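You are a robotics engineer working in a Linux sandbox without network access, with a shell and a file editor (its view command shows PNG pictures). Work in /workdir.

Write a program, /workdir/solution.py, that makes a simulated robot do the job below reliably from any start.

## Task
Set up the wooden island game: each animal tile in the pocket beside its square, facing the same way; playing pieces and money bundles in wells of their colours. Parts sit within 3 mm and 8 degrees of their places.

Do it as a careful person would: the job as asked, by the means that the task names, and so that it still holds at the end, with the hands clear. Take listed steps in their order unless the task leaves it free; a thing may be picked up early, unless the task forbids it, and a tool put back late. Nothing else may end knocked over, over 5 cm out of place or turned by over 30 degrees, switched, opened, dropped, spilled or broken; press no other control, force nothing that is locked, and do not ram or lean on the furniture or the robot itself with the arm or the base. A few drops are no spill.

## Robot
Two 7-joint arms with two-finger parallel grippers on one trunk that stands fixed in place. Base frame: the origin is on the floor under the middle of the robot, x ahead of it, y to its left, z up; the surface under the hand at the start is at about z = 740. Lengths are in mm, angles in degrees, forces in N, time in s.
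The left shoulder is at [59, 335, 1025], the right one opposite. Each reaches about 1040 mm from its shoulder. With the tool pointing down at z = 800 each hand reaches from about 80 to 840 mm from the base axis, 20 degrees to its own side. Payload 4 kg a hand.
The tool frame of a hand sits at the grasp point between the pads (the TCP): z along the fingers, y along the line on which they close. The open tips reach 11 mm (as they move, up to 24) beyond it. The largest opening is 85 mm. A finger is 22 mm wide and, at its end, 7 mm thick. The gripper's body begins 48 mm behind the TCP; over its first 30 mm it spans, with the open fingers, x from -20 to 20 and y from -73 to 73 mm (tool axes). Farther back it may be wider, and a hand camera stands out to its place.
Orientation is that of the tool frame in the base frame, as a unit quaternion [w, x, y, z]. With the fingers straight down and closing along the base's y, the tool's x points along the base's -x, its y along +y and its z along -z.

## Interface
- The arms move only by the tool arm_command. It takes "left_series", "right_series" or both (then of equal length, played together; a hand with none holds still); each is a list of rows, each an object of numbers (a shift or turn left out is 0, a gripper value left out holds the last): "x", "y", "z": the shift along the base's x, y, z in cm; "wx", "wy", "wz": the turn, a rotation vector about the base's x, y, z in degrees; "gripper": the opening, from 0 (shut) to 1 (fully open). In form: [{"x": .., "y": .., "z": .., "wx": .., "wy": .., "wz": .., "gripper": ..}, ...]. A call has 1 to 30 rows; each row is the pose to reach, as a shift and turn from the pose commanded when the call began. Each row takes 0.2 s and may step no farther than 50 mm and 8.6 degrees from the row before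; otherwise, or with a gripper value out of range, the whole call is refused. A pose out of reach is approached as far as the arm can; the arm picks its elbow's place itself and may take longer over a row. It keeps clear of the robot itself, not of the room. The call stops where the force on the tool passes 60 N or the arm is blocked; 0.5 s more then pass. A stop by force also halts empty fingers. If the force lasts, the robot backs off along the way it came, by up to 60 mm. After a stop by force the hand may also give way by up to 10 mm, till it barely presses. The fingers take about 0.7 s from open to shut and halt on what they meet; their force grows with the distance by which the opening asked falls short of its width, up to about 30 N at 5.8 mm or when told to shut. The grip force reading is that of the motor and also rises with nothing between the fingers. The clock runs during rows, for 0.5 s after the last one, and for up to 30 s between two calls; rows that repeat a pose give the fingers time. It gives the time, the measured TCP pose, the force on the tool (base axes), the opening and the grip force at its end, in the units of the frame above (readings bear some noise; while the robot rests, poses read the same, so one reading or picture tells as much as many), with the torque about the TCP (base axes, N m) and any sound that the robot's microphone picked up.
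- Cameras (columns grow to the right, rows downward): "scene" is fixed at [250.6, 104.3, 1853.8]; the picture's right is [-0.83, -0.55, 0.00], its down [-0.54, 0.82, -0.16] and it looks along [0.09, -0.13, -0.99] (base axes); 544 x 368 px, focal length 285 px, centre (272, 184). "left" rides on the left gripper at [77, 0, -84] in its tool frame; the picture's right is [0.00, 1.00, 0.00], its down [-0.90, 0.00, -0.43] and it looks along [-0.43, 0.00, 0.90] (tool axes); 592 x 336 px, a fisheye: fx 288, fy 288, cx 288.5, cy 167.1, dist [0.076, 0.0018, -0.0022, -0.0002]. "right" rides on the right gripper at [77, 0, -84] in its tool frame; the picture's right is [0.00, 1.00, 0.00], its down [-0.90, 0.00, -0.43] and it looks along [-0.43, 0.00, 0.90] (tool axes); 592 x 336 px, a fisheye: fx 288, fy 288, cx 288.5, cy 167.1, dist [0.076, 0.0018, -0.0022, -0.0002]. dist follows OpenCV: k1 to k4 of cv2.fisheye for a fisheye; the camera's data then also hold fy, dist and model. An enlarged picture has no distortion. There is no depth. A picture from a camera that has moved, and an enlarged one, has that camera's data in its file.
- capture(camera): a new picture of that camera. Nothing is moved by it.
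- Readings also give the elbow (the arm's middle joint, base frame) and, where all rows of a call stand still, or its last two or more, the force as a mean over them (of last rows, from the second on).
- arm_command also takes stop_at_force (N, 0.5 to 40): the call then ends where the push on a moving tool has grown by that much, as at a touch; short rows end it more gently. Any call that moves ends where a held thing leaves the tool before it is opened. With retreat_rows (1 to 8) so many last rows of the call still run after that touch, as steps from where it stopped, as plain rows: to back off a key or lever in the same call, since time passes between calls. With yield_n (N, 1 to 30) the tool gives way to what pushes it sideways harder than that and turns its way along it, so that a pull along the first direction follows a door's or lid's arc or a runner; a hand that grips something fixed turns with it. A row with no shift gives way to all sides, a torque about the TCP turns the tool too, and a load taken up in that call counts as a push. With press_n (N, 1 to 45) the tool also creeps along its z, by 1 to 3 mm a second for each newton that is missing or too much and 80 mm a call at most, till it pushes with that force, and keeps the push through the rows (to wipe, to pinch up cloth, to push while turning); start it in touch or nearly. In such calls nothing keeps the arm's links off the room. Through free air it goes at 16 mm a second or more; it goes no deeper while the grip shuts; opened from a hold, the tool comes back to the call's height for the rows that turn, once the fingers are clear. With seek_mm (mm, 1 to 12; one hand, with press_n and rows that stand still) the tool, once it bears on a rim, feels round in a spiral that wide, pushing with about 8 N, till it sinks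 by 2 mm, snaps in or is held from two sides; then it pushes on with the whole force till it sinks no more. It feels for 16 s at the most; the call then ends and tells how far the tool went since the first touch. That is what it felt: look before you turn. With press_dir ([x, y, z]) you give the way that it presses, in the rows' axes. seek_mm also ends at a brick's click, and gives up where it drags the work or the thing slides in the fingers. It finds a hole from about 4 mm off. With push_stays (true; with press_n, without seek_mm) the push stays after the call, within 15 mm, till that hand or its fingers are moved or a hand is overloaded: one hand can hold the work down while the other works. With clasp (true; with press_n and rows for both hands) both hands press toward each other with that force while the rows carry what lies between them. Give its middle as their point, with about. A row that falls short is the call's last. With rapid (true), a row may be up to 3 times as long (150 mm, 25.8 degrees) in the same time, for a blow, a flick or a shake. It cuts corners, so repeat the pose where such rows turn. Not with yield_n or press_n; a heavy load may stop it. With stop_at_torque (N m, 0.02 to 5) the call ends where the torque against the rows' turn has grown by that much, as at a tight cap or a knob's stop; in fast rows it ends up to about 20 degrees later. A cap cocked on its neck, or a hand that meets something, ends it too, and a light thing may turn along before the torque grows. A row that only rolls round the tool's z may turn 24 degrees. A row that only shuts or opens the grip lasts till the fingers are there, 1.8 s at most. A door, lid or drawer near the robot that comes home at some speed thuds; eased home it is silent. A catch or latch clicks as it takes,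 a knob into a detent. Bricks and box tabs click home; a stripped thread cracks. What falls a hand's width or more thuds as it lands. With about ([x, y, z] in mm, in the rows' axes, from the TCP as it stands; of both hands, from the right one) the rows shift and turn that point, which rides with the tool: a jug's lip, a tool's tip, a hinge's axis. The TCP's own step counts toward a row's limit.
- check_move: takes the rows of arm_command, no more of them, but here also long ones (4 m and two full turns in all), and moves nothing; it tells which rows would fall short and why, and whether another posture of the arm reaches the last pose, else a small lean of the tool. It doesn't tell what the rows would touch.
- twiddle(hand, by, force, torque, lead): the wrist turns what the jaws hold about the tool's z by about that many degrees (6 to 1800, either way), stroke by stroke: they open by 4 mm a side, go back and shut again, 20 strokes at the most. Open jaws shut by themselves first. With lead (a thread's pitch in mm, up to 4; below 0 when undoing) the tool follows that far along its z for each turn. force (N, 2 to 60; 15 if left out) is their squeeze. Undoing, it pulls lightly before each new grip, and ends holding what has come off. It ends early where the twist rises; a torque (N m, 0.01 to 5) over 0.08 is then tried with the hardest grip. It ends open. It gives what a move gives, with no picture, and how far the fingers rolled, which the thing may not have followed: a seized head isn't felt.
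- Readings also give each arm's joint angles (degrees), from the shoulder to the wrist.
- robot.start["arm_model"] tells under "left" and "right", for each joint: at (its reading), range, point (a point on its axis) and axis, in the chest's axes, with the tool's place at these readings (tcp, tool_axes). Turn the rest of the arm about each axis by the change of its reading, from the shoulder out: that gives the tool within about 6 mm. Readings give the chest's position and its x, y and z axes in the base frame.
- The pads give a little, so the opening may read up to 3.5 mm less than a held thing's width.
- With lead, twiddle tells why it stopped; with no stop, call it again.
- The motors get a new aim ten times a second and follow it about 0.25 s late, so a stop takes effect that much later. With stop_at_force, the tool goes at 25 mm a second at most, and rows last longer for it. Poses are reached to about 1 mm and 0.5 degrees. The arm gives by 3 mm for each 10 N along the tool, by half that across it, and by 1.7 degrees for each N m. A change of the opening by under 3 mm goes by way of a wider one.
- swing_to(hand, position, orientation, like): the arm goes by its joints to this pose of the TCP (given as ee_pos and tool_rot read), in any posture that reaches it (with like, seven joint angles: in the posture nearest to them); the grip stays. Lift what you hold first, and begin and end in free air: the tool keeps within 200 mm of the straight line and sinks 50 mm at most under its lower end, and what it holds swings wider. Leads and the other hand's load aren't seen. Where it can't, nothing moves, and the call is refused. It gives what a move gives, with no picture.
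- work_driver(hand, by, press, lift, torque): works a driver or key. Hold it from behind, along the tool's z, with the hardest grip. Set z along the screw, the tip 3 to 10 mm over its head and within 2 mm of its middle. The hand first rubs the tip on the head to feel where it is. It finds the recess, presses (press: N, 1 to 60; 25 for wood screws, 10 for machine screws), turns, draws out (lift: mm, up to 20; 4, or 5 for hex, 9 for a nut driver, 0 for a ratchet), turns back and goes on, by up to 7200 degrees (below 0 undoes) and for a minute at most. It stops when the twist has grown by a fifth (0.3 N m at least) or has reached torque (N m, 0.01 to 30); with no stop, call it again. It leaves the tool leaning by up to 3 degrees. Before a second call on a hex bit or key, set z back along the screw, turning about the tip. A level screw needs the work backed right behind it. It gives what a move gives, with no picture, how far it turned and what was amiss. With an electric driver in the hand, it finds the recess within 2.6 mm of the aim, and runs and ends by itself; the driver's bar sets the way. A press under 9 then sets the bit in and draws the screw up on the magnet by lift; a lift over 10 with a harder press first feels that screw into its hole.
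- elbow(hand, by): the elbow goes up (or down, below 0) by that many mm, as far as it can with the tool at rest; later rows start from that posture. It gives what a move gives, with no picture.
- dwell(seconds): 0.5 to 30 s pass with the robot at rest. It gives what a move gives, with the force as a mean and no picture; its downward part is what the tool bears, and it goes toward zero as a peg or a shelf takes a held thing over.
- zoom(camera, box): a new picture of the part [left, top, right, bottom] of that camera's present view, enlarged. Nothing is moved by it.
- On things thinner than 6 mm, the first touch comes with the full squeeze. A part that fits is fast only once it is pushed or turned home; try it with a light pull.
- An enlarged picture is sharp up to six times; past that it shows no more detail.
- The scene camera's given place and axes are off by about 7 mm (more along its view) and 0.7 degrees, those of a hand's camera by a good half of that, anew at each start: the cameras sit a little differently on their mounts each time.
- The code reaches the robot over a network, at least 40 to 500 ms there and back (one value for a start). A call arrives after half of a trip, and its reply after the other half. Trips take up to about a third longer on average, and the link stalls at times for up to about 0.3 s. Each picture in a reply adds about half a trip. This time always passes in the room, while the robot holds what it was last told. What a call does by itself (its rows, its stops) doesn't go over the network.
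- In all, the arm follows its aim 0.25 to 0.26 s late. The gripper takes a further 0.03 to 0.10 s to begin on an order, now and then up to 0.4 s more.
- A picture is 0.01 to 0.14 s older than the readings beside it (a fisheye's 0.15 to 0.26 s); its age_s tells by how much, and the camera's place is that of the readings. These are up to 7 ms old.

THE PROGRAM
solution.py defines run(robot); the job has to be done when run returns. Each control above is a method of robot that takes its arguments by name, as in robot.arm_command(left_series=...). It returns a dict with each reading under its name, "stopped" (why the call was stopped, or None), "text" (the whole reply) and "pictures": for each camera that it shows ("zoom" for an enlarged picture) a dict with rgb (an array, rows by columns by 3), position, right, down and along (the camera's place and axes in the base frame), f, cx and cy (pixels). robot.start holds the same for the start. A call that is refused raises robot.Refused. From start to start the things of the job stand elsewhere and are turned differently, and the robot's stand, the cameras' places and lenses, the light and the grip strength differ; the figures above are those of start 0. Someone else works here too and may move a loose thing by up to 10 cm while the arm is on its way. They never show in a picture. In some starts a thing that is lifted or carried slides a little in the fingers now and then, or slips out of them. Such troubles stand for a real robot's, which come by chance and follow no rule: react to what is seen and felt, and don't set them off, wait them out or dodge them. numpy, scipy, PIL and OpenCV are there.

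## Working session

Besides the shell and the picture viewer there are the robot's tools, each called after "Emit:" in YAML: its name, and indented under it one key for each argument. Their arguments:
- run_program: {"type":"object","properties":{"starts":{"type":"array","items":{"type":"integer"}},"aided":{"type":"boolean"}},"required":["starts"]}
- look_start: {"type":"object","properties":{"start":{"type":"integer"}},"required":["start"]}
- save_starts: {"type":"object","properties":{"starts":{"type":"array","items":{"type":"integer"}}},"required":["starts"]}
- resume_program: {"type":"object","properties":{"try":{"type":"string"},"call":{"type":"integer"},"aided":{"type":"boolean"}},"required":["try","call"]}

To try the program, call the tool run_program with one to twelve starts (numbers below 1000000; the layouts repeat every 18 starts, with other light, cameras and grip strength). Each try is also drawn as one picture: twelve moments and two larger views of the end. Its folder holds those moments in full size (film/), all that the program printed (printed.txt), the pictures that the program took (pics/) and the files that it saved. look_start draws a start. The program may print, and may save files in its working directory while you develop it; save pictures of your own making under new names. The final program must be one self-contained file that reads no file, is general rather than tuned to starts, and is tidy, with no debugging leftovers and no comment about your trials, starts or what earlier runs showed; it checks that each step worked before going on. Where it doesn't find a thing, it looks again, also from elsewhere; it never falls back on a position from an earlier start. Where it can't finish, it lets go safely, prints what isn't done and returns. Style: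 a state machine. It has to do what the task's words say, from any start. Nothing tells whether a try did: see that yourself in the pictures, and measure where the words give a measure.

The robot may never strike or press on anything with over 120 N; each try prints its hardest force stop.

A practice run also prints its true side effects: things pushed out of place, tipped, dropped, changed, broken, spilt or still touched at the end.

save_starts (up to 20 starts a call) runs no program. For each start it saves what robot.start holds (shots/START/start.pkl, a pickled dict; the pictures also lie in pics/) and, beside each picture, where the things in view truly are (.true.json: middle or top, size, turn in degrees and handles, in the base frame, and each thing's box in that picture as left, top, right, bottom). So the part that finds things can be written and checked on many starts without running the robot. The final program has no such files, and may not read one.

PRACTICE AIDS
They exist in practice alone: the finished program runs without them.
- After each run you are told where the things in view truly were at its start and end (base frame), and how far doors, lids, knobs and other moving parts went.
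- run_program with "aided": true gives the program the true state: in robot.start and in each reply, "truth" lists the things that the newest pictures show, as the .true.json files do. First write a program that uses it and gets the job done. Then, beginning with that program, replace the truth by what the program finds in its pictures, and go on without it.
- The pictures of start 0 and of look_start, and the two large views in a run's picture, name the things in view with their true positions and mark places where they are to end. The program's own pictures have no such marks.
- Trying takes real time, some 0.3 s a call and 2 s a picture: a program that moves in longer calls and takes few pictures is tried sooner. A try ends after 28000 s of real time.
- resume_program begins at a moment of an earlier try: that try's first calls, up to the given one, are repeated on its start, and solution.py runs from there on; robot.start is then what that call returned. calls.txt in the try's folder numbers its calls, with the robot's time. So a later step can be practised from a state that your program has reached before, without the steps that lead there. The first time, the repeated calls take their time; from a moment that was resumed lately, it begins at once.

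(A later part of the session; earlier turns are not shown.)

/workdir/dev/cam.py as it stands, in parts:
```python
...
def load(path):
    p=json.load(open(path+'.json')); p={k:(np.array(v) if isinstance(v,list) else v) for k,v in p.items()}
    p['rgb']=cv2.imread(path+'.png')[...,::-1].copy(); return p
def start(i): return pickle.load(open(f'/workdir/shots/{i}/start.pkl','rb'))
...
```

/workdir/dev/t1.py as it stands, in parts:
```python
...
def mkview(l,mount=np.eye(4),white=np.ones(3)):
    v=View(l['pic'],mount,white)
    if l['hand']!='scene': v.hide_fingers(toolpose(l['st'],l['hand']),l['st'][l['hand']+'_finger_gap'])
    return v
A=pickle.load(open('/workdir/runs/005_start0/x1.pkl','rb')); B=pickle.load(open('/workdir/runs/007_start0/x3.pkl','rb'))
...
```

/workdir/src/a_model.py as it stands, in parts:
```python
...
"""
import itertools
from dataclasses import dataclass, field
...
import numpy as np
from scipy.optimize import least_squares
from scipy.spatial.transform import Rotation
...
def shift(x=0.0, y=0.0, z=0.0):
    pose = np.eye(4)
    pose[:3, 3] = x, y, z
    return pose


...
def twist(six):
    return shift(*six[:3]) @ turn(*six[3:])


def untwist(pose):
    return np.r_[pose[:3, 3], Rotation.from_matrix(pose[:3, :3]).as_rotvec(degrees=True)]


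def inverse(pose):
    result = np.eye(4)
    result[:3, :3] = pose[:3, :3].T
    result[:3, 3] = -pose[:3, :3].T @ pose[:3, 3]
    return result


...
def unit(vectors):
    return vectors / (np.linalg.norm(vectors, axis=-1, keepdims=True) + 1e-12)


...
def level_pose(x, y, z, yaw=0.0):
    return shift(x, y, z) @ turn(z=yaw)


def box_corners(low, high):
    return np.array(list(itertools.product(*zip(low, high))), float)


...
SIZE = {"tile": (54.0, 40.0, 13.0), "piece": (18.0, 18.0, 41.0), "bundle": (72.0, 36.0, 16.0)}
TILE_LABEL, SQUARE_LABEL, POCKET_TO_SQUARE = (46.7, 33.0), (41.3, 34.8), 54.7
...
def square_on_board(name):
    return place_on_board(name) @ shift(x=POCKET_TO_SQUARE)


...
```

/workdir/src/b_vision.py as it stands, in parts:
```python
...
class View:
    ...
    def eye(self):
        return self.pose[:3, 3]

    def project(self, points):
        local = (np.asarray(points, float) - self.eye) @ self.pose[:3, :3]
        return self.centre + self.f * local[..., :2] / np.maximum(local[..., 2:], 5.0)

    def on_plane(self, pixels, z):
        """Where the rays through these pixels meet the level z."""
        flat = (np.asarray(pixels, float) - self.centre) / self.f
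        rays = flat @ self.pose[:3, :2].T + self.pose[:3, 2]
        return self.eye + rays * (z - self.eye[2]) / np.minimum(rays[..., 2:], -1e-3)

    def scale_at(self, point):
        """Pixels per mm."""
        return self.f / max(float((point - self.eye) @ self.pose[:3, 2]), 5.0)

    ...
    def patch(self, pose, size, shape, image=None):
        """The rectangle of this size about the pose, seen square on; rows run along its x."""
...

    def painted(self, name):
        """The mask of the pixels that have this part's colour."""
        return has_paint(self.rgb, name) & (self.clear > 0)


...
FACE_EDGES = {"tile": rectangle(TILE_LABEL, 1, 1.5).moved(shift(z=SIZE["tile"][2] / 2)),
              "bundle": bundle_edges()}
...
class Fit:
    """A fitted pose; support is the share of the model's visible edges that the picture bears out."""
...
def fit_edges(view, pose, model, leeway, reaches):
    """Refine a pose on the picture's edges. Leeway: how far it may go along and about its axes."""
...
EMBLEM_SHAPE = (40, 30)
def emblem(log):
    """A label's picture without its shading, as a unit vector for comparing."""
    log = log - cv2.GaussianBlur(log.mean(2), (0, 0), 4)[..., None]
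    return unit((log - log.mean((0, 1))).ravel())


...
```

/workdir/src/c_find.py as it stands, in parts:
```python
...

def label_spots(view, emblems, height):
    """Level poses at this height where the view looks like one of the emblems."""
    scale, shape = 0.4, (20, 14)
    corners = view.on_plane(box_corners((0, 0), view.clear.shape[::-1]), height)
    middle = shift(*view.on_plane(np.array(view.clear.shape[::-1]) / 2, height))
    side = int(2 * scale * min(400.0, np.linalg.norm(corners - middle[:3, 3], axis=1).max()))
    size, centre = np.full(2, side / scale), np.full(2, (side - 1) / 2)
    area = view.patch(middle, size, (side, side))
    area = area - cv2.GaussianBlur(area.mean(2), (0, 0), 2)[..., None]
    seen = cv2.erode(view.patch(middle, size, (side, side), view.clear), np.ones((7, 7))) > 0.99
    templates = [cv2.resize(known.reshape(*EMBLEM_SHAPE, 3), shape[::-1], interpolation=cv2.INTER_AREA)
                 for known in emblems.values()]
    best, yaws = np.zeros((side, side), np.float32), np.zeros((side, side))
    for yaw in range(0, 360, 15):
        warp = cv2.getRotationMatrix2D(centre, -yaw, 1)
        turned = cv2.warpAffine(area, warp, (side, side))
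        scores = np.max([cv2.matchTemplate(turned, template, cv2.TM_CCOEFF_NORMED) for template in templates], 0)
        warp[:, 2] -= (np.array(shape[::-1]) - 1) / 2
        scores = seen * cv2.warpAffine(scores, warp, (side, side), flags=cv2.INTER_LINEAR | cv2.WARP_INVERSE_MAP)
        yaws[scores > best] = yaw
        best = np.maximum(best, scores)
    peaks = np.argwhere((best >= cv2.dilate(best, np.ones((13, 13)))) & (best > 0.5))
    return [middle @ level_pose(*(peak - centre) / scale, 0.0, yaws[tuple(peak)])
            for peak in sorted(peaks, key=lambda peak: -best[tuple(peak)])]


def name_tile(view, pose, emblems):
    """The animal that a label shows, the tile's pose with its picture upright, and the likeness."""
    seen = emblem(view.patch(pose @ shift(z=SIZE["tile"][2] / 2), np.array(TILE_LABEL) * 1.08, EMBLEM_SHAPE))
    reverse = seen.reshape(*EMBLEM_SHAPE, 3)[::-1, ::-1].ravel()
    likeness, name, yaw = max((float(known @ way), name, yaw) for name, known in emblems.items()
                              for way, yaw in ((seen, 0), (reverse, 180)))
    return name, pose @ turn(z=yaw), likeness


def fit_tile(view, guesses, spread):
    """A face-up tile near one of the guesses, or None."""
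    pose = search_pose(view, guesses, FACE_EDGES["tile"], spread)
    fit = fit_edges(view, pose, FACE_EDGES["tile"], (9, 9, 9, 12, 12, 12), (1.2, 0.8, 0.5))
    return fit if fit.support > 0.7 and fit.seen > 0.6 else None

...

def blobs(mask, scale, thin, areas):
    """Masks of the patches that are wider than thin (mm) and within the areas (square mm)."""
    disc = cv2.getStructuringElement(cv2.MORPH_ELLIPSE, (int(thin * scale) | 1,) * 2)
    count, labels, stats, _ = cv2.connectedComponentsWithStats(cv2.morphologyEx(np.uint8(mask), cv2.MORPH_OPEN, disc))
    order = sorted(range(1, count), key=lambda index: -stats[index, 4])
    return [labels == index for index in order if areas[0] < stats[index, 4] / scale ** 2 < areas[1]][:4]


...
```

View /tmp/b.png

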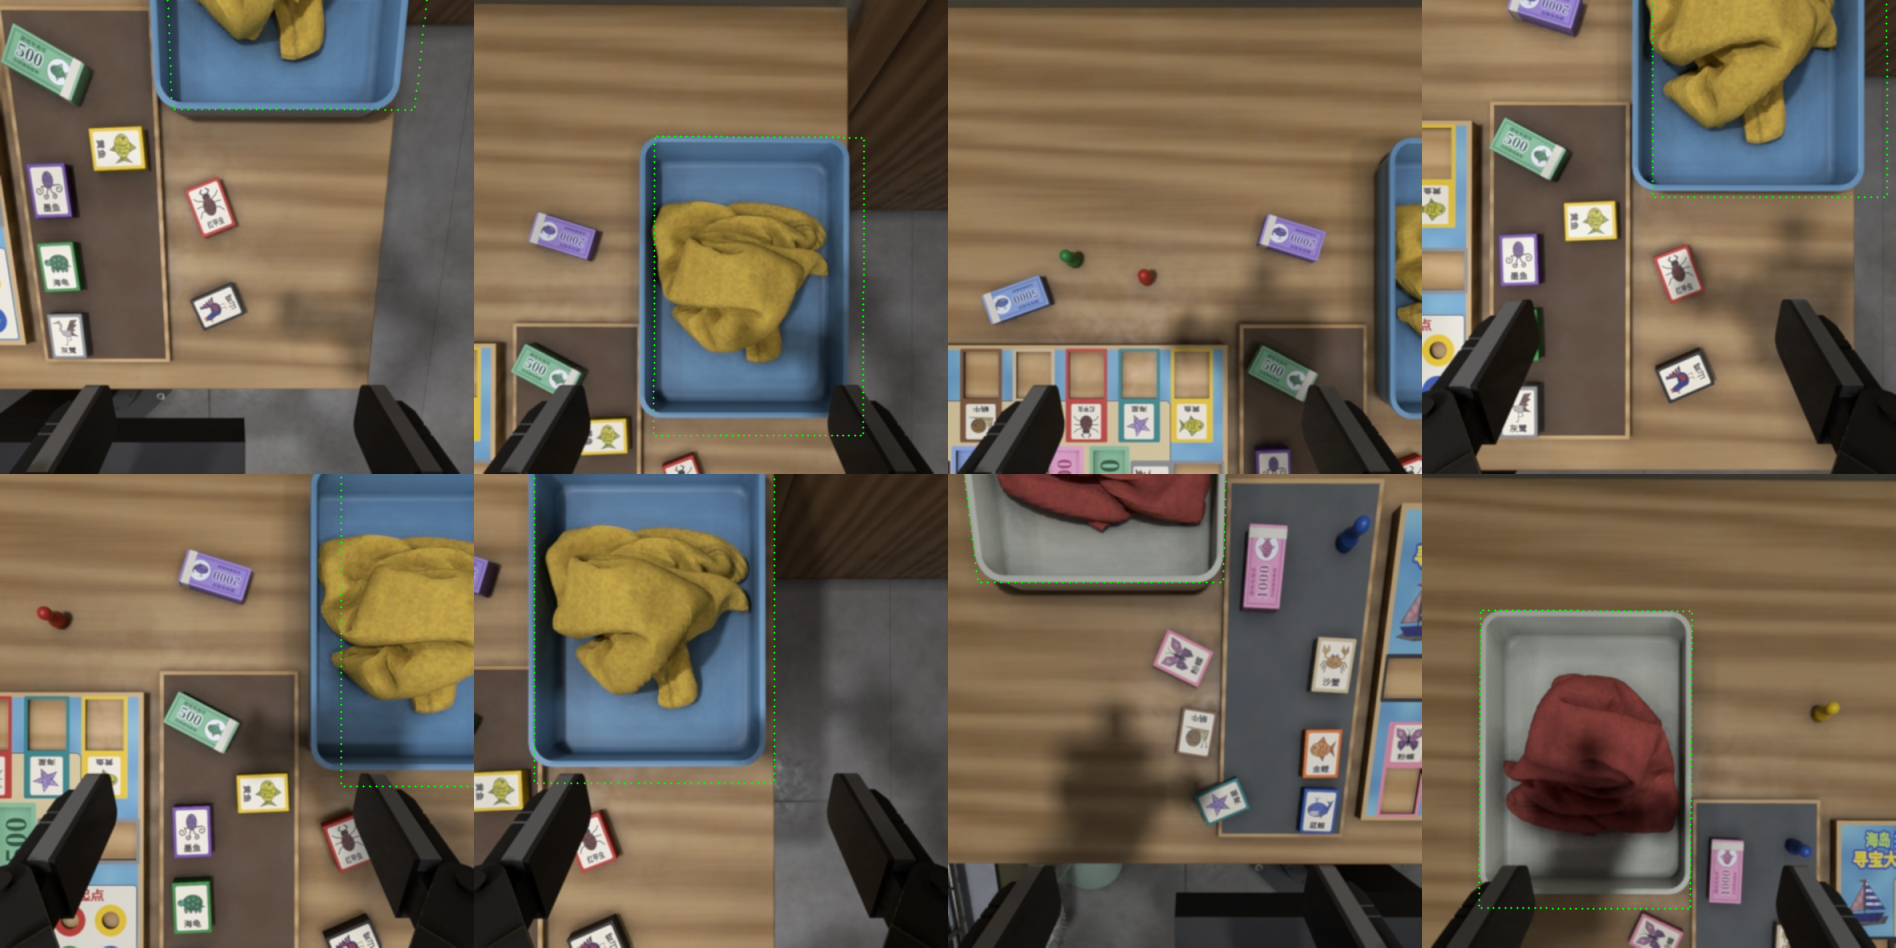

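```bash
cd /workdir; python3 - <<'E'
s=open('src/c_find.py').read()
a=s.index('def label_spots'); b=s.index('def blobs')
new='''def label_spots(view, emblems, height):
    """Names and level poses at this height where the view looks like one of the emblems."""
    scale, shape = 0.4, (20, 14)
    corners = view.on_plane(box_corners((0, 0), view.clear.shape[::-1]), height)
    middle = shift(*view.on_plane(np.array(view.clear.shape[::-1]) / 2, height))
    side = 16 * int(1 + scale * min(380.0, np.linalg.norm(corners - middle[:3, 3], axis=1).max()) / 8)
    size, centre = np.full(2, side / scale), np.full(2, (side - 1) / 2)
    area = view.patch(middle, size, (side, side))
    area = area - cv2.GaussianBlur(area.mean(2), (0, 0), 2)[..., None]
    seen = cv2.erode(view.patch(middle, size, (side, side), view.clear), np.ones((7, 7))) > 0.99
    templates = unit(np.array([cv2.resize(known.reshape(*EMBLEM_SHAPE, 3), shape[::-1], interpolation=cv2.INTER_AREA).ravel()
                               for known in emblems.values()])).reshape(-1, *shape, 3)
    spectra = np.conj(fft.rfft2(templates.transpose(3, 0, 1, 2), (side, side)))
    best, winners = np.zeros((side, side), np.float32), np.zeros((side, side, 2), int)
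    for yaw in range(0, 360, 15):
        warp = cv2.getRotationMatrix2D(centre, -yaw, 1)
        turned = cv2.warpAffine(area, warp, (side, side))
        mean, square = (cv2.blur(image, shape[::-1], anchor=(0, 0)) for image in (turned, turned ** 2))
        scores = fft.irfft2(np.sum(spectra * fft.rfft2(turned.transpose(2, 0, 1))[:, None], 0))
        scores /= np.sqrt(((square - mean ** 2).sum(2) + 0.004) * np.prod(shape))
        warp[:, 2] -= (np.array(shape[::-1]) - 1) / 2
        scores, index = (cv2.warpAffine(np.float32(image), warp, (side, side), flags=cv2.WARP_INVERSE_MAP)
                         for image in (scores.max(0), scores.argmax(0)))
        better = seen & (scores > best)
        best[better], winners[better, 0], winners[better, 1] = scores[better], index[better], yaw
    peaks = np.argwhere((best >= cv2.dilate(best, np.ones((11, 11)))) & (best > 0.5))
    return [(list(emblems)[winners[row, column, 0]],
             middle @ level_pose(*([row, column] - centre) / scale, 0.0, winners[row, column, 1]))
            for row, column in sorted(peaks, key=lambda peak: -best[tuple(peak)])]


def label_seen(view, pose, image=None):
    """The emblem on the face of a tile that has this pose."""
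    return emblem(view.patch(pose @ shift(z=SIZE["tile"][2] / 2), np.array(TILE_LABEL) * 1.08, EMBLEM_SHAPE, image))


def fit_tile(view, guess, known, leeway):
    """The tile with the known emblem near a guess, or None."""
    crop = view.around(guess, 60.0)
    pose = guess
    for blur in (2.0, 0.8):
        soft = lambda vector: unit(cv2.GaussianBlur(vector.reshape(*EMBLEM_SHAPE, 3), (0, 0), blur).ravel())
        goal, gone = soft(known), untwist(inverse(guess) @ pose)
        for _ in range(7):
            now = soft(label_seen(crop, pose))
            slopes = np.column_stack([soft(label_seen(crop, pose @ twist(step))) - now for step in 0.4 * np.eye(6)]) / 0.4
            stiffness = 0.003 / np.array(leeway) ** 2
            step = np.linalg.solve(slopes.T @ slopes + np.diag(stiffness), slopes.T @ (goal - now) - stiffness * gone)
            pose, gone = pose @ twist(step), gone + step
    fit = fit_edges(view, pose, FACE_EDGES["tile"], np.array(leeway) / 2, (1.2, 0.8, 0.5))
    return fit if fit.support > 0.7 and fit.seen > 0.6 else None


def find_tiles(view, emblems, board, height):
    """The face-up tiles in a view, by name. They are looked for with their faces near this height."""
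    squares = view.on_plane(view.project([(board @ square_on_board(name))[:3, 3] for name in emblems]), height)
    spots = [(name, spot) for name, spot in label_spots(view, emblems, height)
             if np.linalg.norm(squares - spot[:3, 3], axis=1).min() > 12]
    found = {}
    for name, spot in spots[:20]:
        fit = fit_tile(view, spot @ shift(z=-SIZE["tile"][2] / 2), emblems[name], (9, 9, 9, 15, 15, 15))
        if fit:
            seen = label_seen(view, fit.pose)
            likeness, name = max((float(seen @ known), name) for name, known in emblems.items())
            fit.support *= likeness
            if likeness > 0.78 and fit.support > found.get(name, Fit(None)).support:
                found[name] = fit
    return found


'''
s=s[:a]+new+s[b:]
open('src/c_find.py','w').write(s)
s=open('src/a_model.py').read()
s=s.replace('from scipy.optimize','from scipy import fft\nfrom scipy.optimize').replace('import itertools','import copy\nimport itertools')
open('src/a_model.py','w').write(s)
s=open('src/b_vision.py').read()
s=s.replace('''    def painted(self, name):''','''    def around(self, pose, radius):
        """The picture's part around a pose, shrunk to about a pixel a mm, for fast patches."""
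        zoom = min(1.0, 1.0 / self.scale_at(pose[:3, 3]))
        side = int(2 * radius * self.scale_at(pose[:3, 3]) * zoom) + 2
        part = copy.copy(self)
        part.f, part.centre = self.f * zoom, (self.centre - self.project(pose[:3, 3])) * zoom + side / 2
        warp = np.c_[np.eye(2) * zoom, part.centre - self.centre * zoom]
        part.log = cv2.warpAffine(cv2.GaussianBlur(self.log, (0, 0), 0.4 / zoom), warp, (side, side),
                                  borderMode=cv2.BORDER_REPLICATE)
        return part

    def painted(self, name):''')
open('src/b_vision.py','w').write(s)
E
cd dev; python3 t3.py | grep -v 'bundle \[\|piece \['
cat > t6.py <<'E'
from t1 import *
M,b,em=pickle.load(open('cal1.pkl','rb'))
D=[(B[5],[(207.5,350),(469,350),(340,171),(340,521)]),(A[30],[(69,200),(364,200),(200,365)]),(A[29],[(389,200),(520,369)]),(A[28],[(262,120),(551,120),(400,239)]),(B[7],[(560,350)])]
for z in (780,790,800,810):
    print(z)
    for l,p in D: print(mkview(l,*M['right']).on_plane(p,z)[:,:2].round().tolist())
E
python3 t6.py
```

```text
0.9236593059936908
0.9432314410480349
0.8728813559322034
None
[ 2.01 -3.81  4.83 -0.22  0.   -0.05]
[1.   1.01 1.  ] [1.05 1.   0.95]
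12
B 4 survey 1.9 1.3 0.2
    red beetle tile [ 459.12 -422.7   750.11] yaw 20.8 tilt 1.8 sup 0.98 seen 1.00 (array([ 0.12, -0.7 ,  4.11]), -0.2)
    black hen tile [ 349.51 -429.39  750.51] yaw 113.3 tilt 1.7 sup 0.99 seen 1.00 (array([ 1.51, -1.39,  4.51]), 0.3)
    yellow fish tile [ 516.19 -328.84  756.31] yaw -87.7 tilt 0.5 sup 0.99 seen 1.00 (array([ 0.19, -0.84,  1.31]), 0.3)
    grey heron tile [ 315.56 -253.88  755.74] yaw 0.9 tilt 1.0 sup 0.96 seen 1.00 (array([ 0.56, -0.88,  0.74]), -0.1)
    green turtle tile [ 395.6  -254.48  756.9 ] yaw 2.6 tilt 0.7 sup 0.98 seen 1.00 (array([ 0.6 , -1.48,  1.9 ]), -0.4)
B 5 survey 1.4 2.3 0.8
B 6 survey 1.7 1.2 0.2
    yellow fish tile [ 515.69 -327.1   757.5 ] yaw -87.6 tilt 0.6 sup 0.99 seen 1.00 (array([-0.31,  0.9 ,  2.5 ]), 0.4)
    green turtle tile [ 395.47 -253.02  757.11] yaw 2.6 tilt 0.9 sup 0.97 seen 1.00 (array([ 0.47, -0.02,  2.11]), -0.4)
    grey heron tile [ 316.01 -252.79  757.59] yaw 0.5 tilt 0.3 sup 0.96 seen 1.00 (array([1.01, 0.21, 2.59]), -0.5)
    purple squid tile [ 474.97 -252.97  757.36] yaw 2.0 tilt 1.1 sup 0.97 seen 1.00 (array([-0.03,  0.03,  2.36]), -0.0)
B 7 survey 1.5 6.1 0.6
B 8 survey 2.3 2.4 0.7
    pink moth tile [483.17 450.87 747.57] yaw 64.6 tilt 1.3 sup 0.97 seen 1.00 (array([ 0.17, -0.13,  1.57]), -0.4)
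    brown snail tile [405.01 436.09 750.04] yaw 171.0 tilt 2.5 sup 0.99 seen 1.00 (array([1.01, 0.09, 4.04]), 0.0)
    beige crab tile [475.32 292.49 754.45] yaw -2.9 tilt 0.9 sup 0.99 seen 1.00 (array([ 0.32, -0.51, -0.55]), 0.1)
    orange carp tile [382.32 296.06 755.99] yaw 0.4 tilt 1.1 sup 0.98 seen 1.00 (array([0.32, 0.06, 0.99]), 0.4)
    blue whale tile [315.67 293.31 756.63] yaw -2.4 tilt 1.8 sup 0.97 seen 1.00 (array([0.67, 0.31, 1.63]), -0.4)
    teal starfish tile [326.97 406.   757.53] yaw 114.2 tilt 1.5 sup 0.98 seen 1.00 (array([0.97, 0.  , 2.53]), 0.2)
B 9 survey 1.5 1.2 0.8
B 10 survey 1.7 1.3 0.3
    beige crab tile [475.09 292.04 755.73] yaw -3.1 tilt 0.3 sup 0.99 seen 1.00 (array([ 0.09, -0.96,  0.73]), -0.1)
    orange carp tile [382.12 295.44 754.97] yaw 0.9 tilt 2.2 sup 0.97 seen 1.00 (array([ 0.12, -0.56, -0.03]), 0.9)
    blue whale tile [315.94 291.41 757.58] yaw -2.0 tilt 1.6 sup 0.97 seen 1.00 (array([ 0.94, -1.59,  2.58]), -0.0)
B 11 survey 1.5 2.5 0.8
B 12 tile 0.2 0.6 0.2
    blue whale tile [314.8  292.76 755.08] yaw -2.1 tilt 0.1 sup 0.94 seen 1.00 (array([-0.2 , -0.24,  0.08]), -0.1)
B 13 tile 0.2 0.5 0.4
    orange carp tile [381.82 295.75 754.96] yaw 0.4 tilt 0.1 sup 0.95 seen 1.00 (array([-0.18, -0.25, -0.04]), 0.4)
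B 14 tile 0.3 0.5 0.2
    beige crab tile [474.6  292.94 755.02] yaw -3.1 tilt 0.0 sup 0.94 seen 1.00 (array([-0.4 , -0.06,  0.02]), -0.1)
B 15 tile 0.2 0.6 0.2
    pink moth tile [482.93 451.24 745.94] yaw 64.7 tilt 0.0 sup 0.89 seen 1.00 (array([-0.07,  0.24, -0.06]), -0.3)
B 16 tile 0.2 0.6 0.2
    teal starfish tile [326.03 405.94 754.88] yaw 114.3 tilt 0.0 sup 0.97 seen 1.00 (array([ 0.03, -0.06, -0.12]), 0.3)
B 17 bundle 0.1 1.5 0.1
B 18 bundle 0.1 1.6 0.2
B 19 piece 0.3 0.9 0.4
B 20 piece 0.5 0.8 0.4
B 21 piece 0.4 0.8 0.4
A 0 cal 1.7 0.1 0.3
A 1 cal 0.9 1.2 0.3
A 2 cal 0.9 1.2 0.3
A 3 cal 0.7 1.2 0.1
A 20 bundle 0.6 1.4 0.4
A 21 bundle 0.1 1.6 0.4
A 22 piece 0.4 1.0 0.5
A 23 piece 0.1 0.8 0.5
A 24 bundle 0.7 1.5 0.2
A 25 tile 0.7 0.5 0.2
A 26 tile 0.3 0.6 0.2
    green turtle tile [ 395.33 -253.79  755.19] yaw 2.6 tilt 0.0 sup 0.93 seen 1.00 (array([ 0.33, -0.79,  0.19]), -0.4)
A 27 tray 0.3 0.2 0.1
    green turtle tile [ 395.03 -254.02  755.44] yaw 2.5 tilt 0.3 sup 0.95 seen 1.00 (array([ 0.03, -1.02,  0.44]), -0.5)
A 28 bin 1.7 2.4 0.4
    red beetle tile [ 459.81 -422.27  750.22] yaw 20.7 tilt 1.3 sup 0.98 seen 1.00 (array([ 0.81, -0.27,  4.22]), -0.3)
    black hen tile [ 349.71 -428.87  749.53] yaw 113.2 tilt 0.9 sup 0.99 seen 1.00 (array([ 1.71, -0.87,  3.53]), 0.2)
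    yellow fish tile [ 515.98 -329.02  756.94] yaw -87.8 tilt 0.5 sup 0.98 seen 1.00 (array([-0.02, -1.02,  1.94]), 0.2)
A 29 bin 1.7 2.4 1.0
    yellow fish tile [ 516.39 -328.06  756.43] yaw -87.6 tilt 0.5 sup 0.99 seen 1.00 (array([ 0.39, -0.06,  1.43]), 0.4)
    green turtle tile [ 396.56 -253.58  757.34] yaw 2.6 tilt 0.7 sup 0.97 seen 0.74 (array([ 1.56, -0.58,  2.34]), -0.4)
    purple squid tile [ 475.92 -253.57  757.35] yaw 1.9 tilt 0.6 sup 0.97 seen 1.00 (array([ 0.92, -0.57,  2.35]), -0.1)
A 30 bin 1.3 0.1 0.9
780
[[695.0, -374.0], [696.0, -605.0], [853.0, -491.0], [545.0, -492.0]]
[[674.0, -373.0], [674.0, -603.0], [545.0, -475.0]]
[[680.0, -376.0], [545.0, -481.0]]
[[639.0, -374.0], [640.0, -605.0], [545.0, -484.0]]
[[697.0, -384.0]]
790
[[694.0, -377.0], [695.0, -601.0], [848.0, -490.0], [547.0, -490.0]]
[[671.0, -378.0], [671.0, -602.0], [546.0, -477.0]]
[[678.0, -373.0], [546.0, -475.0]]
[[635.0, -375.0], [636.0, -598.0], [543.0, -481.0]]
[[695.0, -378.0]]
800
[[692.0, -379.0], [693.0, -597.0], [842.0, -489.0], [550.0, -489.0]]
[[669.0, -384.0], [669.0, -600.0], [548.0, -479.0]]
[[676.0, -371.0], [548.0, -470.0]]
[[631.0, -375.0], [632.0, -592.0], [542.0, -479.0]]
[[694.0, -371.0]]
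810
[[691.0, -381.0], [692.0, -593.0], [837.0, -487.0], [553.0, -488.0]]
[[667.0, -389.0], [667.0, -598.0], [550.0, -482.0]]
[[673.0, -369.0], [550.0, -465.0]]
[[627.0, -376.0], [627.0, -586.0], [541.0, -476.0]]
[[693.0, -365.0]]
```

```bash
cd /workdir; cat dev/x2.py; cut -c1-230 runs/006_start0/printed.txt | head -90; python3 - <<'E'
import pickle
s=pickle.load(open('/workdir/shots/3/start.pkl','rb'))
print({k:v for k,v in s.items() if k not in('pictures','text')})
print({k:v for k,v in s['pictures']['left'].items() if k!='rgb'})
B=pickle.load(open('/workdir/runs/007_start0/x3.pkl','rb'))
print({k:v for k,v in B[12]['pic'].items() if k!='rgb'})
E
```

```text
def run(robot):
    x=X(robot); h='right'
    # gripper seen from the other hand
    x.swing('right',[500,-100,950],ori(0))
    R=ori(-90,64.5)
    x.aim('left',[510,-100,1030],330,ori(-90,100),swing=True); x.dwell()
    x.zoom('left',[120,0,456,336],'grip side')
    x.move(h,[500,-100,950],ori(-90+180)); x.dwell()
    x.zoom('left',[120,0,456,336],'grip front85')
    for g in (50,25):
        x.move(h,[500,-100,950],ori(90),grip=g,hold=4)
        x.zoom('left',[120,0,456,336],'grip front')
    x.swing('left',[350,600,1061],ori(60))
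    def touch(px,py,z0,name,hd=0):
        x.move(h,[px,py,z0+60],ori(hd),grip=0,hold=2)
        x.move(h,[px,py,z0+30],ori(hd),hold=3)
        x.move(h,[px,py,z0+10],ori(hd),step=1,hold=0,stop_at_force=2)
        x.dwell(); print('touch',name,x.st['right_ee_pos'],x.st['right_force'])
        x.move(h,[px,py,z0+70],ori(hd))
    x.swing(h,[463,-100,900],ori(0))
    touch(420,-150,755,'board')
    touch(338,-50,750,'pocket')
    touch(463,-61,750,'money well')
    touch(590,-230,753,'rim')
    touch(400,-330,749,'tray')
    touch(690,-120+170,755,'bundle')
    x.swing(h,[463,0,800],ori(20))
    p=np.array([463,0,800.])
    def raw(d,w=(0,0,0),n=3):
        x.st=robot.arm_command(right_series=[dict(x=d[0]/10,y=d[1]/10,z=d[2]/10,wx=w[0],wy=w[1],wz=w[2])]*n)
    for d in ([.3,0,0],[.3,0,0],[.3,0,0],[-.3,0,0],[-.3,0,0],[-.3,0,0],[0,.5,0],[0,.5,0],[0,-.5,0],[0,-.5,0],[1,0,0],[-1,0,0],[0,1,0],[0,-1,0],[2,0,0],[-2,0,0],[0,0,-5],[0,0,-5],[0,0,10],[0,0,-10],[0,0,0],[0,0,0],[30,0,0],[0,0,0],[0,30,0],[0,0,0]):
        p0,R0=x.pose(h); raw(d); p1,R1=x.pose(h); x.dwell(); p2,R2=x.pose(h); x.dwell(1); p3,R3=x.pose(h)
        print('fine',d,p1-p0,p2-p0,p3-p0,Rot.from_matrix(R3@R0.T).as_rotvec(degrees=True))
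    x.save('x2.pkl')
like [ 15.09  31.67 -20.    83.85  11.31  66.47 -36.87]
swing 9.1 right [ 500. -100.  950.] err [ 0.3  0.1 -0.1] [0.23 0.   0.11] j [16.2, 31.4, -17.9, 84.0, 9.9, 66.1, -35.7] F [-0.4, 0.3, 0.1] gap 85.4 None t 9.7
like [-25.31  53.6  -20.   103.43 -75.89  90.29 152.39]
refused it found no way there; nothing moved
swing 0.9 left [ 510.    121.85 1057.19] err [-35.6  143.05   3.81] [ 76.58 -76.58 -64.26] j [-15.0, 18.3, -33.1, 84.9, 10.1, 79.8, 161.5] F [0.5, -0.4, 0.6] gap 85.3 None t 9.7
zoom 2.9 0 grip side [120, 0, 456, 336] 416.2 296.9 293.8 (592, 592, 3) [ 397.8  265.2 1145.9]
move 3.3 right [ 500. -100.  950.] err [-0.6  0.3  0.5] [ 0.08 -0.24 -0.16] j [3.5, 35.9, -40.8, 83.7, 24.3, 69.2, 42.4] F [-1.1, 1.3, 0.8] gap 85.4 None t 14.1
zoom 2.2 1 grip front85 [120, 0, 456, 336] 416.2 296.9 293.8 (592, 592, 3) [ 397.8  265.2 1145.8]
move 1.5 right [ 500. -100.  950.] err [ 0.3 -0.8  1. ] [-0.08 -0.08  0.08] j [3.5, 36.0, -40.8, 83.3, 24.3, 69.6, 42.8] F [0.4, 0.0, -0.2] gap 50.4 None t 16.9
zoom 1.9 2 grip front [120, 0, 456, 336] 416.2 296.9 293.8 (592, 592, 3) [ 397.8  265.2 1145.8]
move 1.5 right [ 500. -100.  950.] err [-0.1  0.  -0.2] [-0.08 -0.08  0.08] j [3.7, 36.1, -40.7, 83.5, 24.3, 69.4, 42.6] F [0.7, 0.2, -0.4] gap 25.2 None t 18.6
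zoom 1.9 3 grip front [120, 0, 456, 336] 416.2 296.9 293.8 (592, 592, 3) [ 397.8  265.2 1145.9]
like [-58.79  13.4  -20.    89.27   4.65  78.15 -21.66]
swing 9.9 left [ 350.  600. 1061.] err [ 0.1  0.4 -0.2] [ 0.14  0.21 -0.16] j [-56.1, 13.2, -16.8, 89.3, 4.1, 78.1, -20.9] F [-0.1, -0.3, -0.6] gap 85.3 None t 28.6
like [ 16.3   31.29 -20.    95.16  12.42  55.74 -40.64]
swing 4.8 right [ 463. -100.  900.] err [ 0.2  0.  -0.1] [0.11 0.23 0.11] j [17.7, 31.1, -17.7, 95.1, 10.8, 55.7, -39.0] F [-0.7, 1.0, 0.7] gap 25.2 None t 33.5
move 2.0 right [ 420. -150.  815.] err [-2.  -0.2 -0.9] [-0.11 -0.34 -0.34] j [15.0, 33.1, -16.4, 113.3, 16.0, 35.5, -42.3] F [-0.3, -1.1, 0.8] gap 0.0 None t 35.1
move 2.0 right [ 420. -150.  785.] err [-1.  -0.7 -0.6] [0.   0.34 0.11] j [15.7, 37.0, -15.0, 113.9, 17.2, 31.4, -42.4] F [0.0, 0.0, -0.4] gap 0.0 None t 36.4
move 1.7 right [ 420. -150.  765.] err [ 1.4  0.2 15. ] [0.   0.34 0.11] j [15.9, 37.7, -14.7, 113.6, 17.3, 30.9, -42.5] F [-0.5, -0.4, -0.4] gap 0.0 stopped in row 7 (right hand): the force on the tool changed by as much as was a
touch board [421.4, -149.8, 780.0] [0.1, 1.1, -0.4]
move 1.4 right [ 420. -150.  825.] err [ 1.4  1.  -0.8] [-0.11 -0.46  0.23] j [14.7, 32.2, -16.7, 112.2, 15.2, 37.4, -40.9] F [0.0, -0.6, 0.3] gap 0.0 None t 40.6
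move 2.4 right [338. -50. 810.] err [ 1.9 -2.   2. ] [ 0.23  0.11 -0.23] j [33.7, 32.8, -15.0, 114.5, 14.0, 34.3, -58.1] F [0.5, -0.9, -0.5] gap 0.0 None t 42.2
move 1.4 right [338. -50. 780.] err [-1.8  1.  -2.8] [-0.34  0.   -0.11] j [36.7, 37.1, -12.3, 115.6, 15.7, 29.1, -60.5] F [0.4, 0.4, 0.3] gap 0.0 None t 43.6
move 1.8 right [338. -50. 760.] err [-1.8  0.9 15.8] [-0.34  0.   -0.11] j [36.7, 37.2, -12.2, 115.7, 15.7, 28.8, -60.5] F [0.6, -0.3, 1.0] gap 0.0 stopped in row 6 (right hand): the force on the tool changed by as much as was ask
touch pocket [336.2, -49.1, 775.9] [0.1, -0.4, -0.4]
move 1.6 right [338. -50. 820.] err [-0.4  0.3  0. ] [ 0.34 -0.11  0.34] j [34.1, 31.6, -15.1, 114.4, 13.4, 35.3, -57.5] F [-0.2, 0.5, 0.5] gap 0.0 None t 47.4
move 1.7 right [463. -61. 810.] err [-1.  -0.2  0.6] [0.11 0.23 0.  ] j [24.3, 40.9, -14.5, 96.6, 13.3, 44.4, -44.9] F [-0.1, -0.8, -0.5] gap 0.0 None t 49.0
move 1.2 right [463. -61. 780.] err [-3.1 -1.4 -0.2] [-0.34 -0.23  0.  ] j [25.6, 43.6, -12.8, 98.4, 14.5, 39.6, -46.2] F [0.0, 0.3, -0.5] gap 0.0 None t 50.3
move 2.4 right [463. -61. 760.] err [ 1.1 -0.1 15.9] [-0.34 -0.23  0.  ] j [25.6, 44.4, -12.7, 97.6, 14.5, 39.7, -46.0] F [0.2, 0.1, 0.9] gap 0.0 stopped in row 6 (right hand): the force on the tool changed by as much as was asked
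touch money well [464.1, -61.0, 775.9] [-0.3, -0.2, 0.3]
move 1.0 right [463. -61. 820.] err [ 1.4 -0.2 -0.6] [0.23 0.   0.  ] j [24.3, 40.0, -14.3, 96.0, 12.7, 45.4, -44.3] F [0.4, 0.0, -0.6] gap 0.0 None t 54.2
move 2.1 right [ 590. -230.  813.] err [-1.6  2.3  2.6] [0.23 0.11 0.  ] j [2.4, 45.8, -14.5, 84.3, 13.0, 51.6, -20.8] F [-0.1, 0.3, -0.5] gap 0.0 None t 56.2
move 1.6 right [ 590. -230.  783.] err [ 2.  -0.2  5.7] [ 0.   -0.23  0.  ] j [2.7, 48.3, -13.6, 84.9, 13.6, 48.2, -20.9] F [-0.7, 0.7, 8.3] gap 0.0 None t 57.5
move 1.8 right [ 590. -230.  763.] err [ 2.8 -1.  25.9] [ 0.   -0.11  0.  ] j [2.6, 48.4, -13.6, 84.8, 13.6, 48.3, -20.8] F [-0.3, -0.1, 0.4] gap 0.0 stopped in row 2 (right hand): the force on the tool changed by as much as was a
touch rim [591.7, -231.6, 788.8] [1.0, 0.1, -0.2]
move 0.9 right [ 590. -230.  823.] err [1.  0.8 0.6] [-0.23  0.23  0.  ] j [2.7, 45.4, -14.0, 83.2, 12.7, 53.2, -20.4] F [-0.3, -0.7, 1.0] gap 0.0 None t 60.5
move 1.8 right [ 400. -330.  809.] err [-1.4 -0.7  0.2] [ 0.   -0.34  0.  ] j [-10.7, 28.4, -13.6, 125.1, 14.0, 27.7, -13.8] F [0.3, 0.8, 0.0] gap 0.0 None t 62.5
move 1.2 right [ 400. -330.  779.] err [ 0.1 -0.3 -0.8] [0.11 0.34 0.  ] j [-8.8, 33.3, -11.3, 125.4, 15.6, 23.0, -15.1] F [-0.3, 0.3, -0.4] gap 0.0 None t 63.9
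move 1.9 right [ 400. -330.  759.] err [-0.3  0.5 13.8] [0.11 0.34 0.  ] j [-8.2, 34.1, -10.7, 125.7, 15.9, 21.9, -15.5] F [0.1, 0.0, 0.0] gap 0.0 stopped in row 7 (right hand): the force on the tool changed by as much as was aske
touch tray [399.8, -329.5, 772.8] [-0.2, -0.4, -0.9]
move 1.1 right [ 400. -330.  819.] err [ 0.8 -1.7  1.4] [ 0.   -0.23  0.  ] j [-11.3, 27.0, -14.3, 124.0, 13.0, 30.2, -12.7] F [-0.3, -0.7, 0.7] gap 0.0 None t 68.0
move 3.1 right [690.  50. 815.] err [-5.4 -3.3 -0.9] [ 0.   -0.23  0.  ] j [30.9, 81.5, -7.3, 2.1, 7.3, 96.2, -31.2] F [-0.4, 0.7, 0.2] gap 0.0 None t 71.6
move 2.5 right [690.  50. 785.] err [-1.2 -2.1 -0.9] [ 0.11 -0.34 -0.11] j [30.9, 83.9, -1.0, 1.8, 1.1, 94.0, -31.1] F [-1.4, -1.1, -1.0] gap 0.0 None t 73.9
move 2.4 right [690.  50. 765.] err [-1.3 -1.6 14.9] [-0.11 -0.34 -0.11] j [31.1, 84.4, 5.2, 1.2, -4.9, 94.1, -31.1] F [-1.1, 0.4, 0.8] gap 0.0 stopped in row 7 (right hand): the force on the tool changed by as much as was asked; 
touch bundle [688.8, 48.5, 779.9] [0.2, 0.2, 1.2]
move 2.2 right [690.  50. 825.] err [ -2.5   0.1 -22.7] [ 0.34 -0.57 -0.11] j [31.2, 82.2, 7.2, 2.1, -7.2, 95.1, -31.0] F [0.7, -0.7, 0.3] gap 0.0 None t 79.0
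like [ 27.34  46.26 -20.    88.86  19.34  48.32 -34.59]
swing 4.9 right [463.   0. 800.] err [ 0.1  0.5 -0.1] [-0.32 -0.17  0.04] j [28.9, 46.0, -17.6, 88.7, 17.3, 48.2, -33.1] F [0.5, -0.8, -0.4] gap 0.0 None t 83.5
fine [0.3, 0, 0] [ 0.  -0.3 -0.4] [ 0.1 -0.3 -0.3] [ 0.1 -0.3 -0.3] [-0.02  0.11 -0.11]
fine [0.3, 0, 0] [0.4 0.2 0.4] [0.5 0.3 0.6] [0.5 0.3 0.5] [0. 0. 0.]
fine [0.3, 0, 0] [-0.1  0.   0. ] [-0.1  0.   0. ] [0. 0. 0.] [0. 0. 0.]
fine [-0.3, 0, 0] [0. 0. 0.] [ 0.4 -1.   0.2] [ 0.4 -1.   0.2] [0. 0. 0.]
fine [-0.3, 0, 0] [-0.5  0.7  0. ] [-0.5  0.7  0. ] [-0.5  0.7  0. ] [0. 0. 0.]
fine [-0.3, 0, 0] [-0.4  1.3  0.2] [-0.4  1.3  0.2] [-0.4  1.3  0.2] [0. 0. 0.]
fine [0, 0.5, 0] [0. 0. 0.] [0. 0. 0.] [0. 0. 0.] [0. 0. 0.]
fine [0, 0.5, 0] [0. 0. 0.] [0. 0. 0.] [0. 0. 0.] [0. 0. 0.]
fine [0, -0.5, 0] [0. 0. 0.] [0. 0. 0.] [0. 0. 0.] [0. 0. 0.]
fine [0, -0.5, 0] [ 0.4 -1.  -0.2] [ 0.4 -1.  -0.2] [ 0.4 -1.  -0.2] [0. 0. 0.]
fine [1, 0, 0] [0. 0. 0.] [0. 0. 0.] [0. 0. 0.] [0. 0. 0.]
fine [-1, 0, 0] [-0.7 -0.6  0.2] [-0.7 -0.6  0.1] [-0.7 -0.6  0.1] [0. 0. 0.]
fine [0, 1, 0] [ 0.3  1.6 -0.3] [ 0.3  1.6 -0.1] [ 0.3  1.6 -0.2] [0. 0. 0.]
fine [0, -1, 0] [-0.1 -1.8  0.4] [-0.2 -1.8  0.3] [-0.2 -1.8  0.3] [0. 0. 0.]
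fine [2, 0, 0] [ 2.2  0.  -0.3] [ 2.3  0.  -0.1] [ 2.2  0.1 -0.2] [0. 0. 0.]
fine [-2, 0, 0] [-1.9  0.1  0.4] [-2.   0.1  0.2] [-2.   0.1  0.3] [0. 0. 0.]
fine [0, 0, -5] [-0.6 -0.8 -5.4] [-0.6 -0.8 -5.3] [-0.6 -0.8 -5.3] [0. 0. 0.]
fine [0, 0, -5] [-0.8 -0.3 -5.4] [-0.7 -0.3 -5.3] [-0.7 -0.3 -5.3] [0. 0. 0.]
fine [0, 0, 10] [ 1.   1.1 10.2] [ 0.9  1.  10.1] [ 0.9  1.  10.1] [0. 0. 0.]
fine [0, 0, -10] [  0.1  -1.1 -10.7] [  0.2  -1.  -10.5] [  0.2  -1.  -10.6] [0. 0. 0.]
fine [0, 0, 0] [0. 0. 0.] [0. 0. 0.] [0. 0. 0.] [0. 0. 0.]
fine [0, 0, 0] [0. 0. 0.] [0. 0. 0.] [0. 0. 0.] [0. 0. 0.]
fine [30, 0, 0] [31.2  0.8 -1.5] [31.2  0.8 -1.3] [31.1  0.8 -1.4] [0. 0. 0.]
fine [0, 0, 0] [0. 0. 0.] [0. 0. 0.] [ 0.1 -0.1  0. ] [0. 0. 0.]
fine [0, 30, 0] [ 1.8 30.5  0.7] [ 1.9 30.6  1. ] [ 1.9 30.6  0.9] [-0.    0.    0.11]
fine [0, 0, 0] [0. 0. 0.] [0. 0. 0.] [ 0.  -0.1  0. ] [0. 0. 0.]
{'stopped': None, 'time': 0.0, 'left_ee_pos': [497.0, 321.7, 1005.9], 'left_tool_rot': [0.0, -0.001, 1.0, 0.0], 'left_force': [-0.2, 0.4, -0.2], 'left_moment': [0.01, 0.02, 0.02], 'left_finger_gap': 85.2, 'left_finger_force': 0.1, 'left_joint angles': [-37.9, 32.7, -63.4, 88.6, 29.7, 77.2, 151.4], 'left_elbow': [229.4, 475.3, 1379.8], 'right_ee_pos': [529.8, -120.5, 987.9], 'right_tool_rot': [0.0, 0.0, 1.0, 0.0], 'right_force': [0.0, -0.8, 0.2], 'right_moment': [0.02, 0.02, -0.03], 'right_finger_gap': 85.1, 'right_finger_force': 0.0, 'right_joint angles': [5.6, 34.3, -32.4, 75.4, 18.2, 75.4, 142.0], 'right_elbow': [296.3, -310.0, 1374.5], 'chest position': [-0.0, -0.1, 1024.8], 'chest axes': [[1.0, 0.0004, 0.0], [-0.0004, 1.0, 0.0], [0.0, 0.0, 1.0]], 'arm_model': {'left': {'at': [-37.92, 32.67, -63.43, 88.63, 29.68, 77.2, 151.42], 'range': [[-175.0, 175.0], [-126.0, 126.0], [-175.0, 175.0], [2.0, 145.0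], [-175.0, 175.0], [-117.0, 117.0], [-175.0, 175.0]], 'point': [[60.0, 330.0, -128.4], [56.7, 334.2, 0.0], [142.4, 409.1, 177.1], [229.9, 473.7, 357.3], [406.5, 371.3, 314.2], [497.1, 321.8, 290.8], [497.1, 321.6, 123.3]], 'axis': [[0.0, 0.0, -1.0], [-0.6146, 0.7889, 0.0], [0.4259, 0.3318, 0.8417], [0.319, 0.8155, -0.4829], [0.8566, -0.4661, -0.2213], [0.478, 0.8784, 0.0001], [0.0003, 0.0, -1.0]], 'slides': [False, False, False, False, False, False, False], 'tcp': [497.1, 321.6, -18.7], 'tool_axes': [[-1.0, -0.0005, -0.0003], [-0.0005, 1.0, 0.0], [0.0003, 0.0, -1.0]]}, 'right': {'at': [5.59, 34.26, -32.43, 75.38, 18.17, 75.44, 142.02], 'range': [[-175.0, 175.0], [-126.0, 126.0], [-175.0, 175.0], [2.0, 145.0], [-175.0, 175.0], [-117.0, 117.0], [-175.0, 175.0]], 'point': [[60.0, -330.0, -128.4], [60.5, -335.4, 0.0], [179.0, -330.2, 173.9], [293.6, -313.6, 349.7], [449.2, -184.3, 299.2], [529.9, -121.0, 272.6], [529.8, -120.8, 105.1]], 'axis': [[0.0, 0.0, 1.0], [-0.0973, 0.9953, 0.0], [-0.5603, -0.0548, -0.8265], [-0.5232, 0.7969, 0.3019], [-0.7627, -0.5959, 0.2513], [-0.6157, 0.788, 0.0001], [-0.0001, -0.0001, 1.0]], 'slides': [False, False, False, False, False, False, False], 'tcp': [529.8, -120.8, -36.9], 'tool_axes': [[-1.0, -0.0004, -0.0001], [-0.0004, 1.0, 0.0001], [0.0001, 0.0001, -1.0]]}}}
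{'position': array([ 420.1,  321.5, 1090.6]), 'right': array([-8.e-04,  1.e+00, -2.e-04]), 'down': array([9.028e-01, 8.000e-04, 4.300e-01]), 'along': array([ 4.300e-01,  1.000e-04, -9.028e-01]), 'f': 288.0, 'cx': 288.5, 'cy': 167.1, 'fy': 288.0, 'dist': array([ 0.076 ,  0.0018, -0.0022, -0.0002]), 'model': 'fisheye', 'age_s': 0.197}
{'position': array([351.9, 229.8, 915.8]), 'right': array([-0.8663, -0.4995, -0.0019]), 'down': array([-0.4519,  0.7821,  0.4291]), 'along': array([-0.2128,  0.3727, -0.9032]), 'f': 1179.9, 'cx': 289.2, 'cy': 296.1, 'age_s': 0.225}
```

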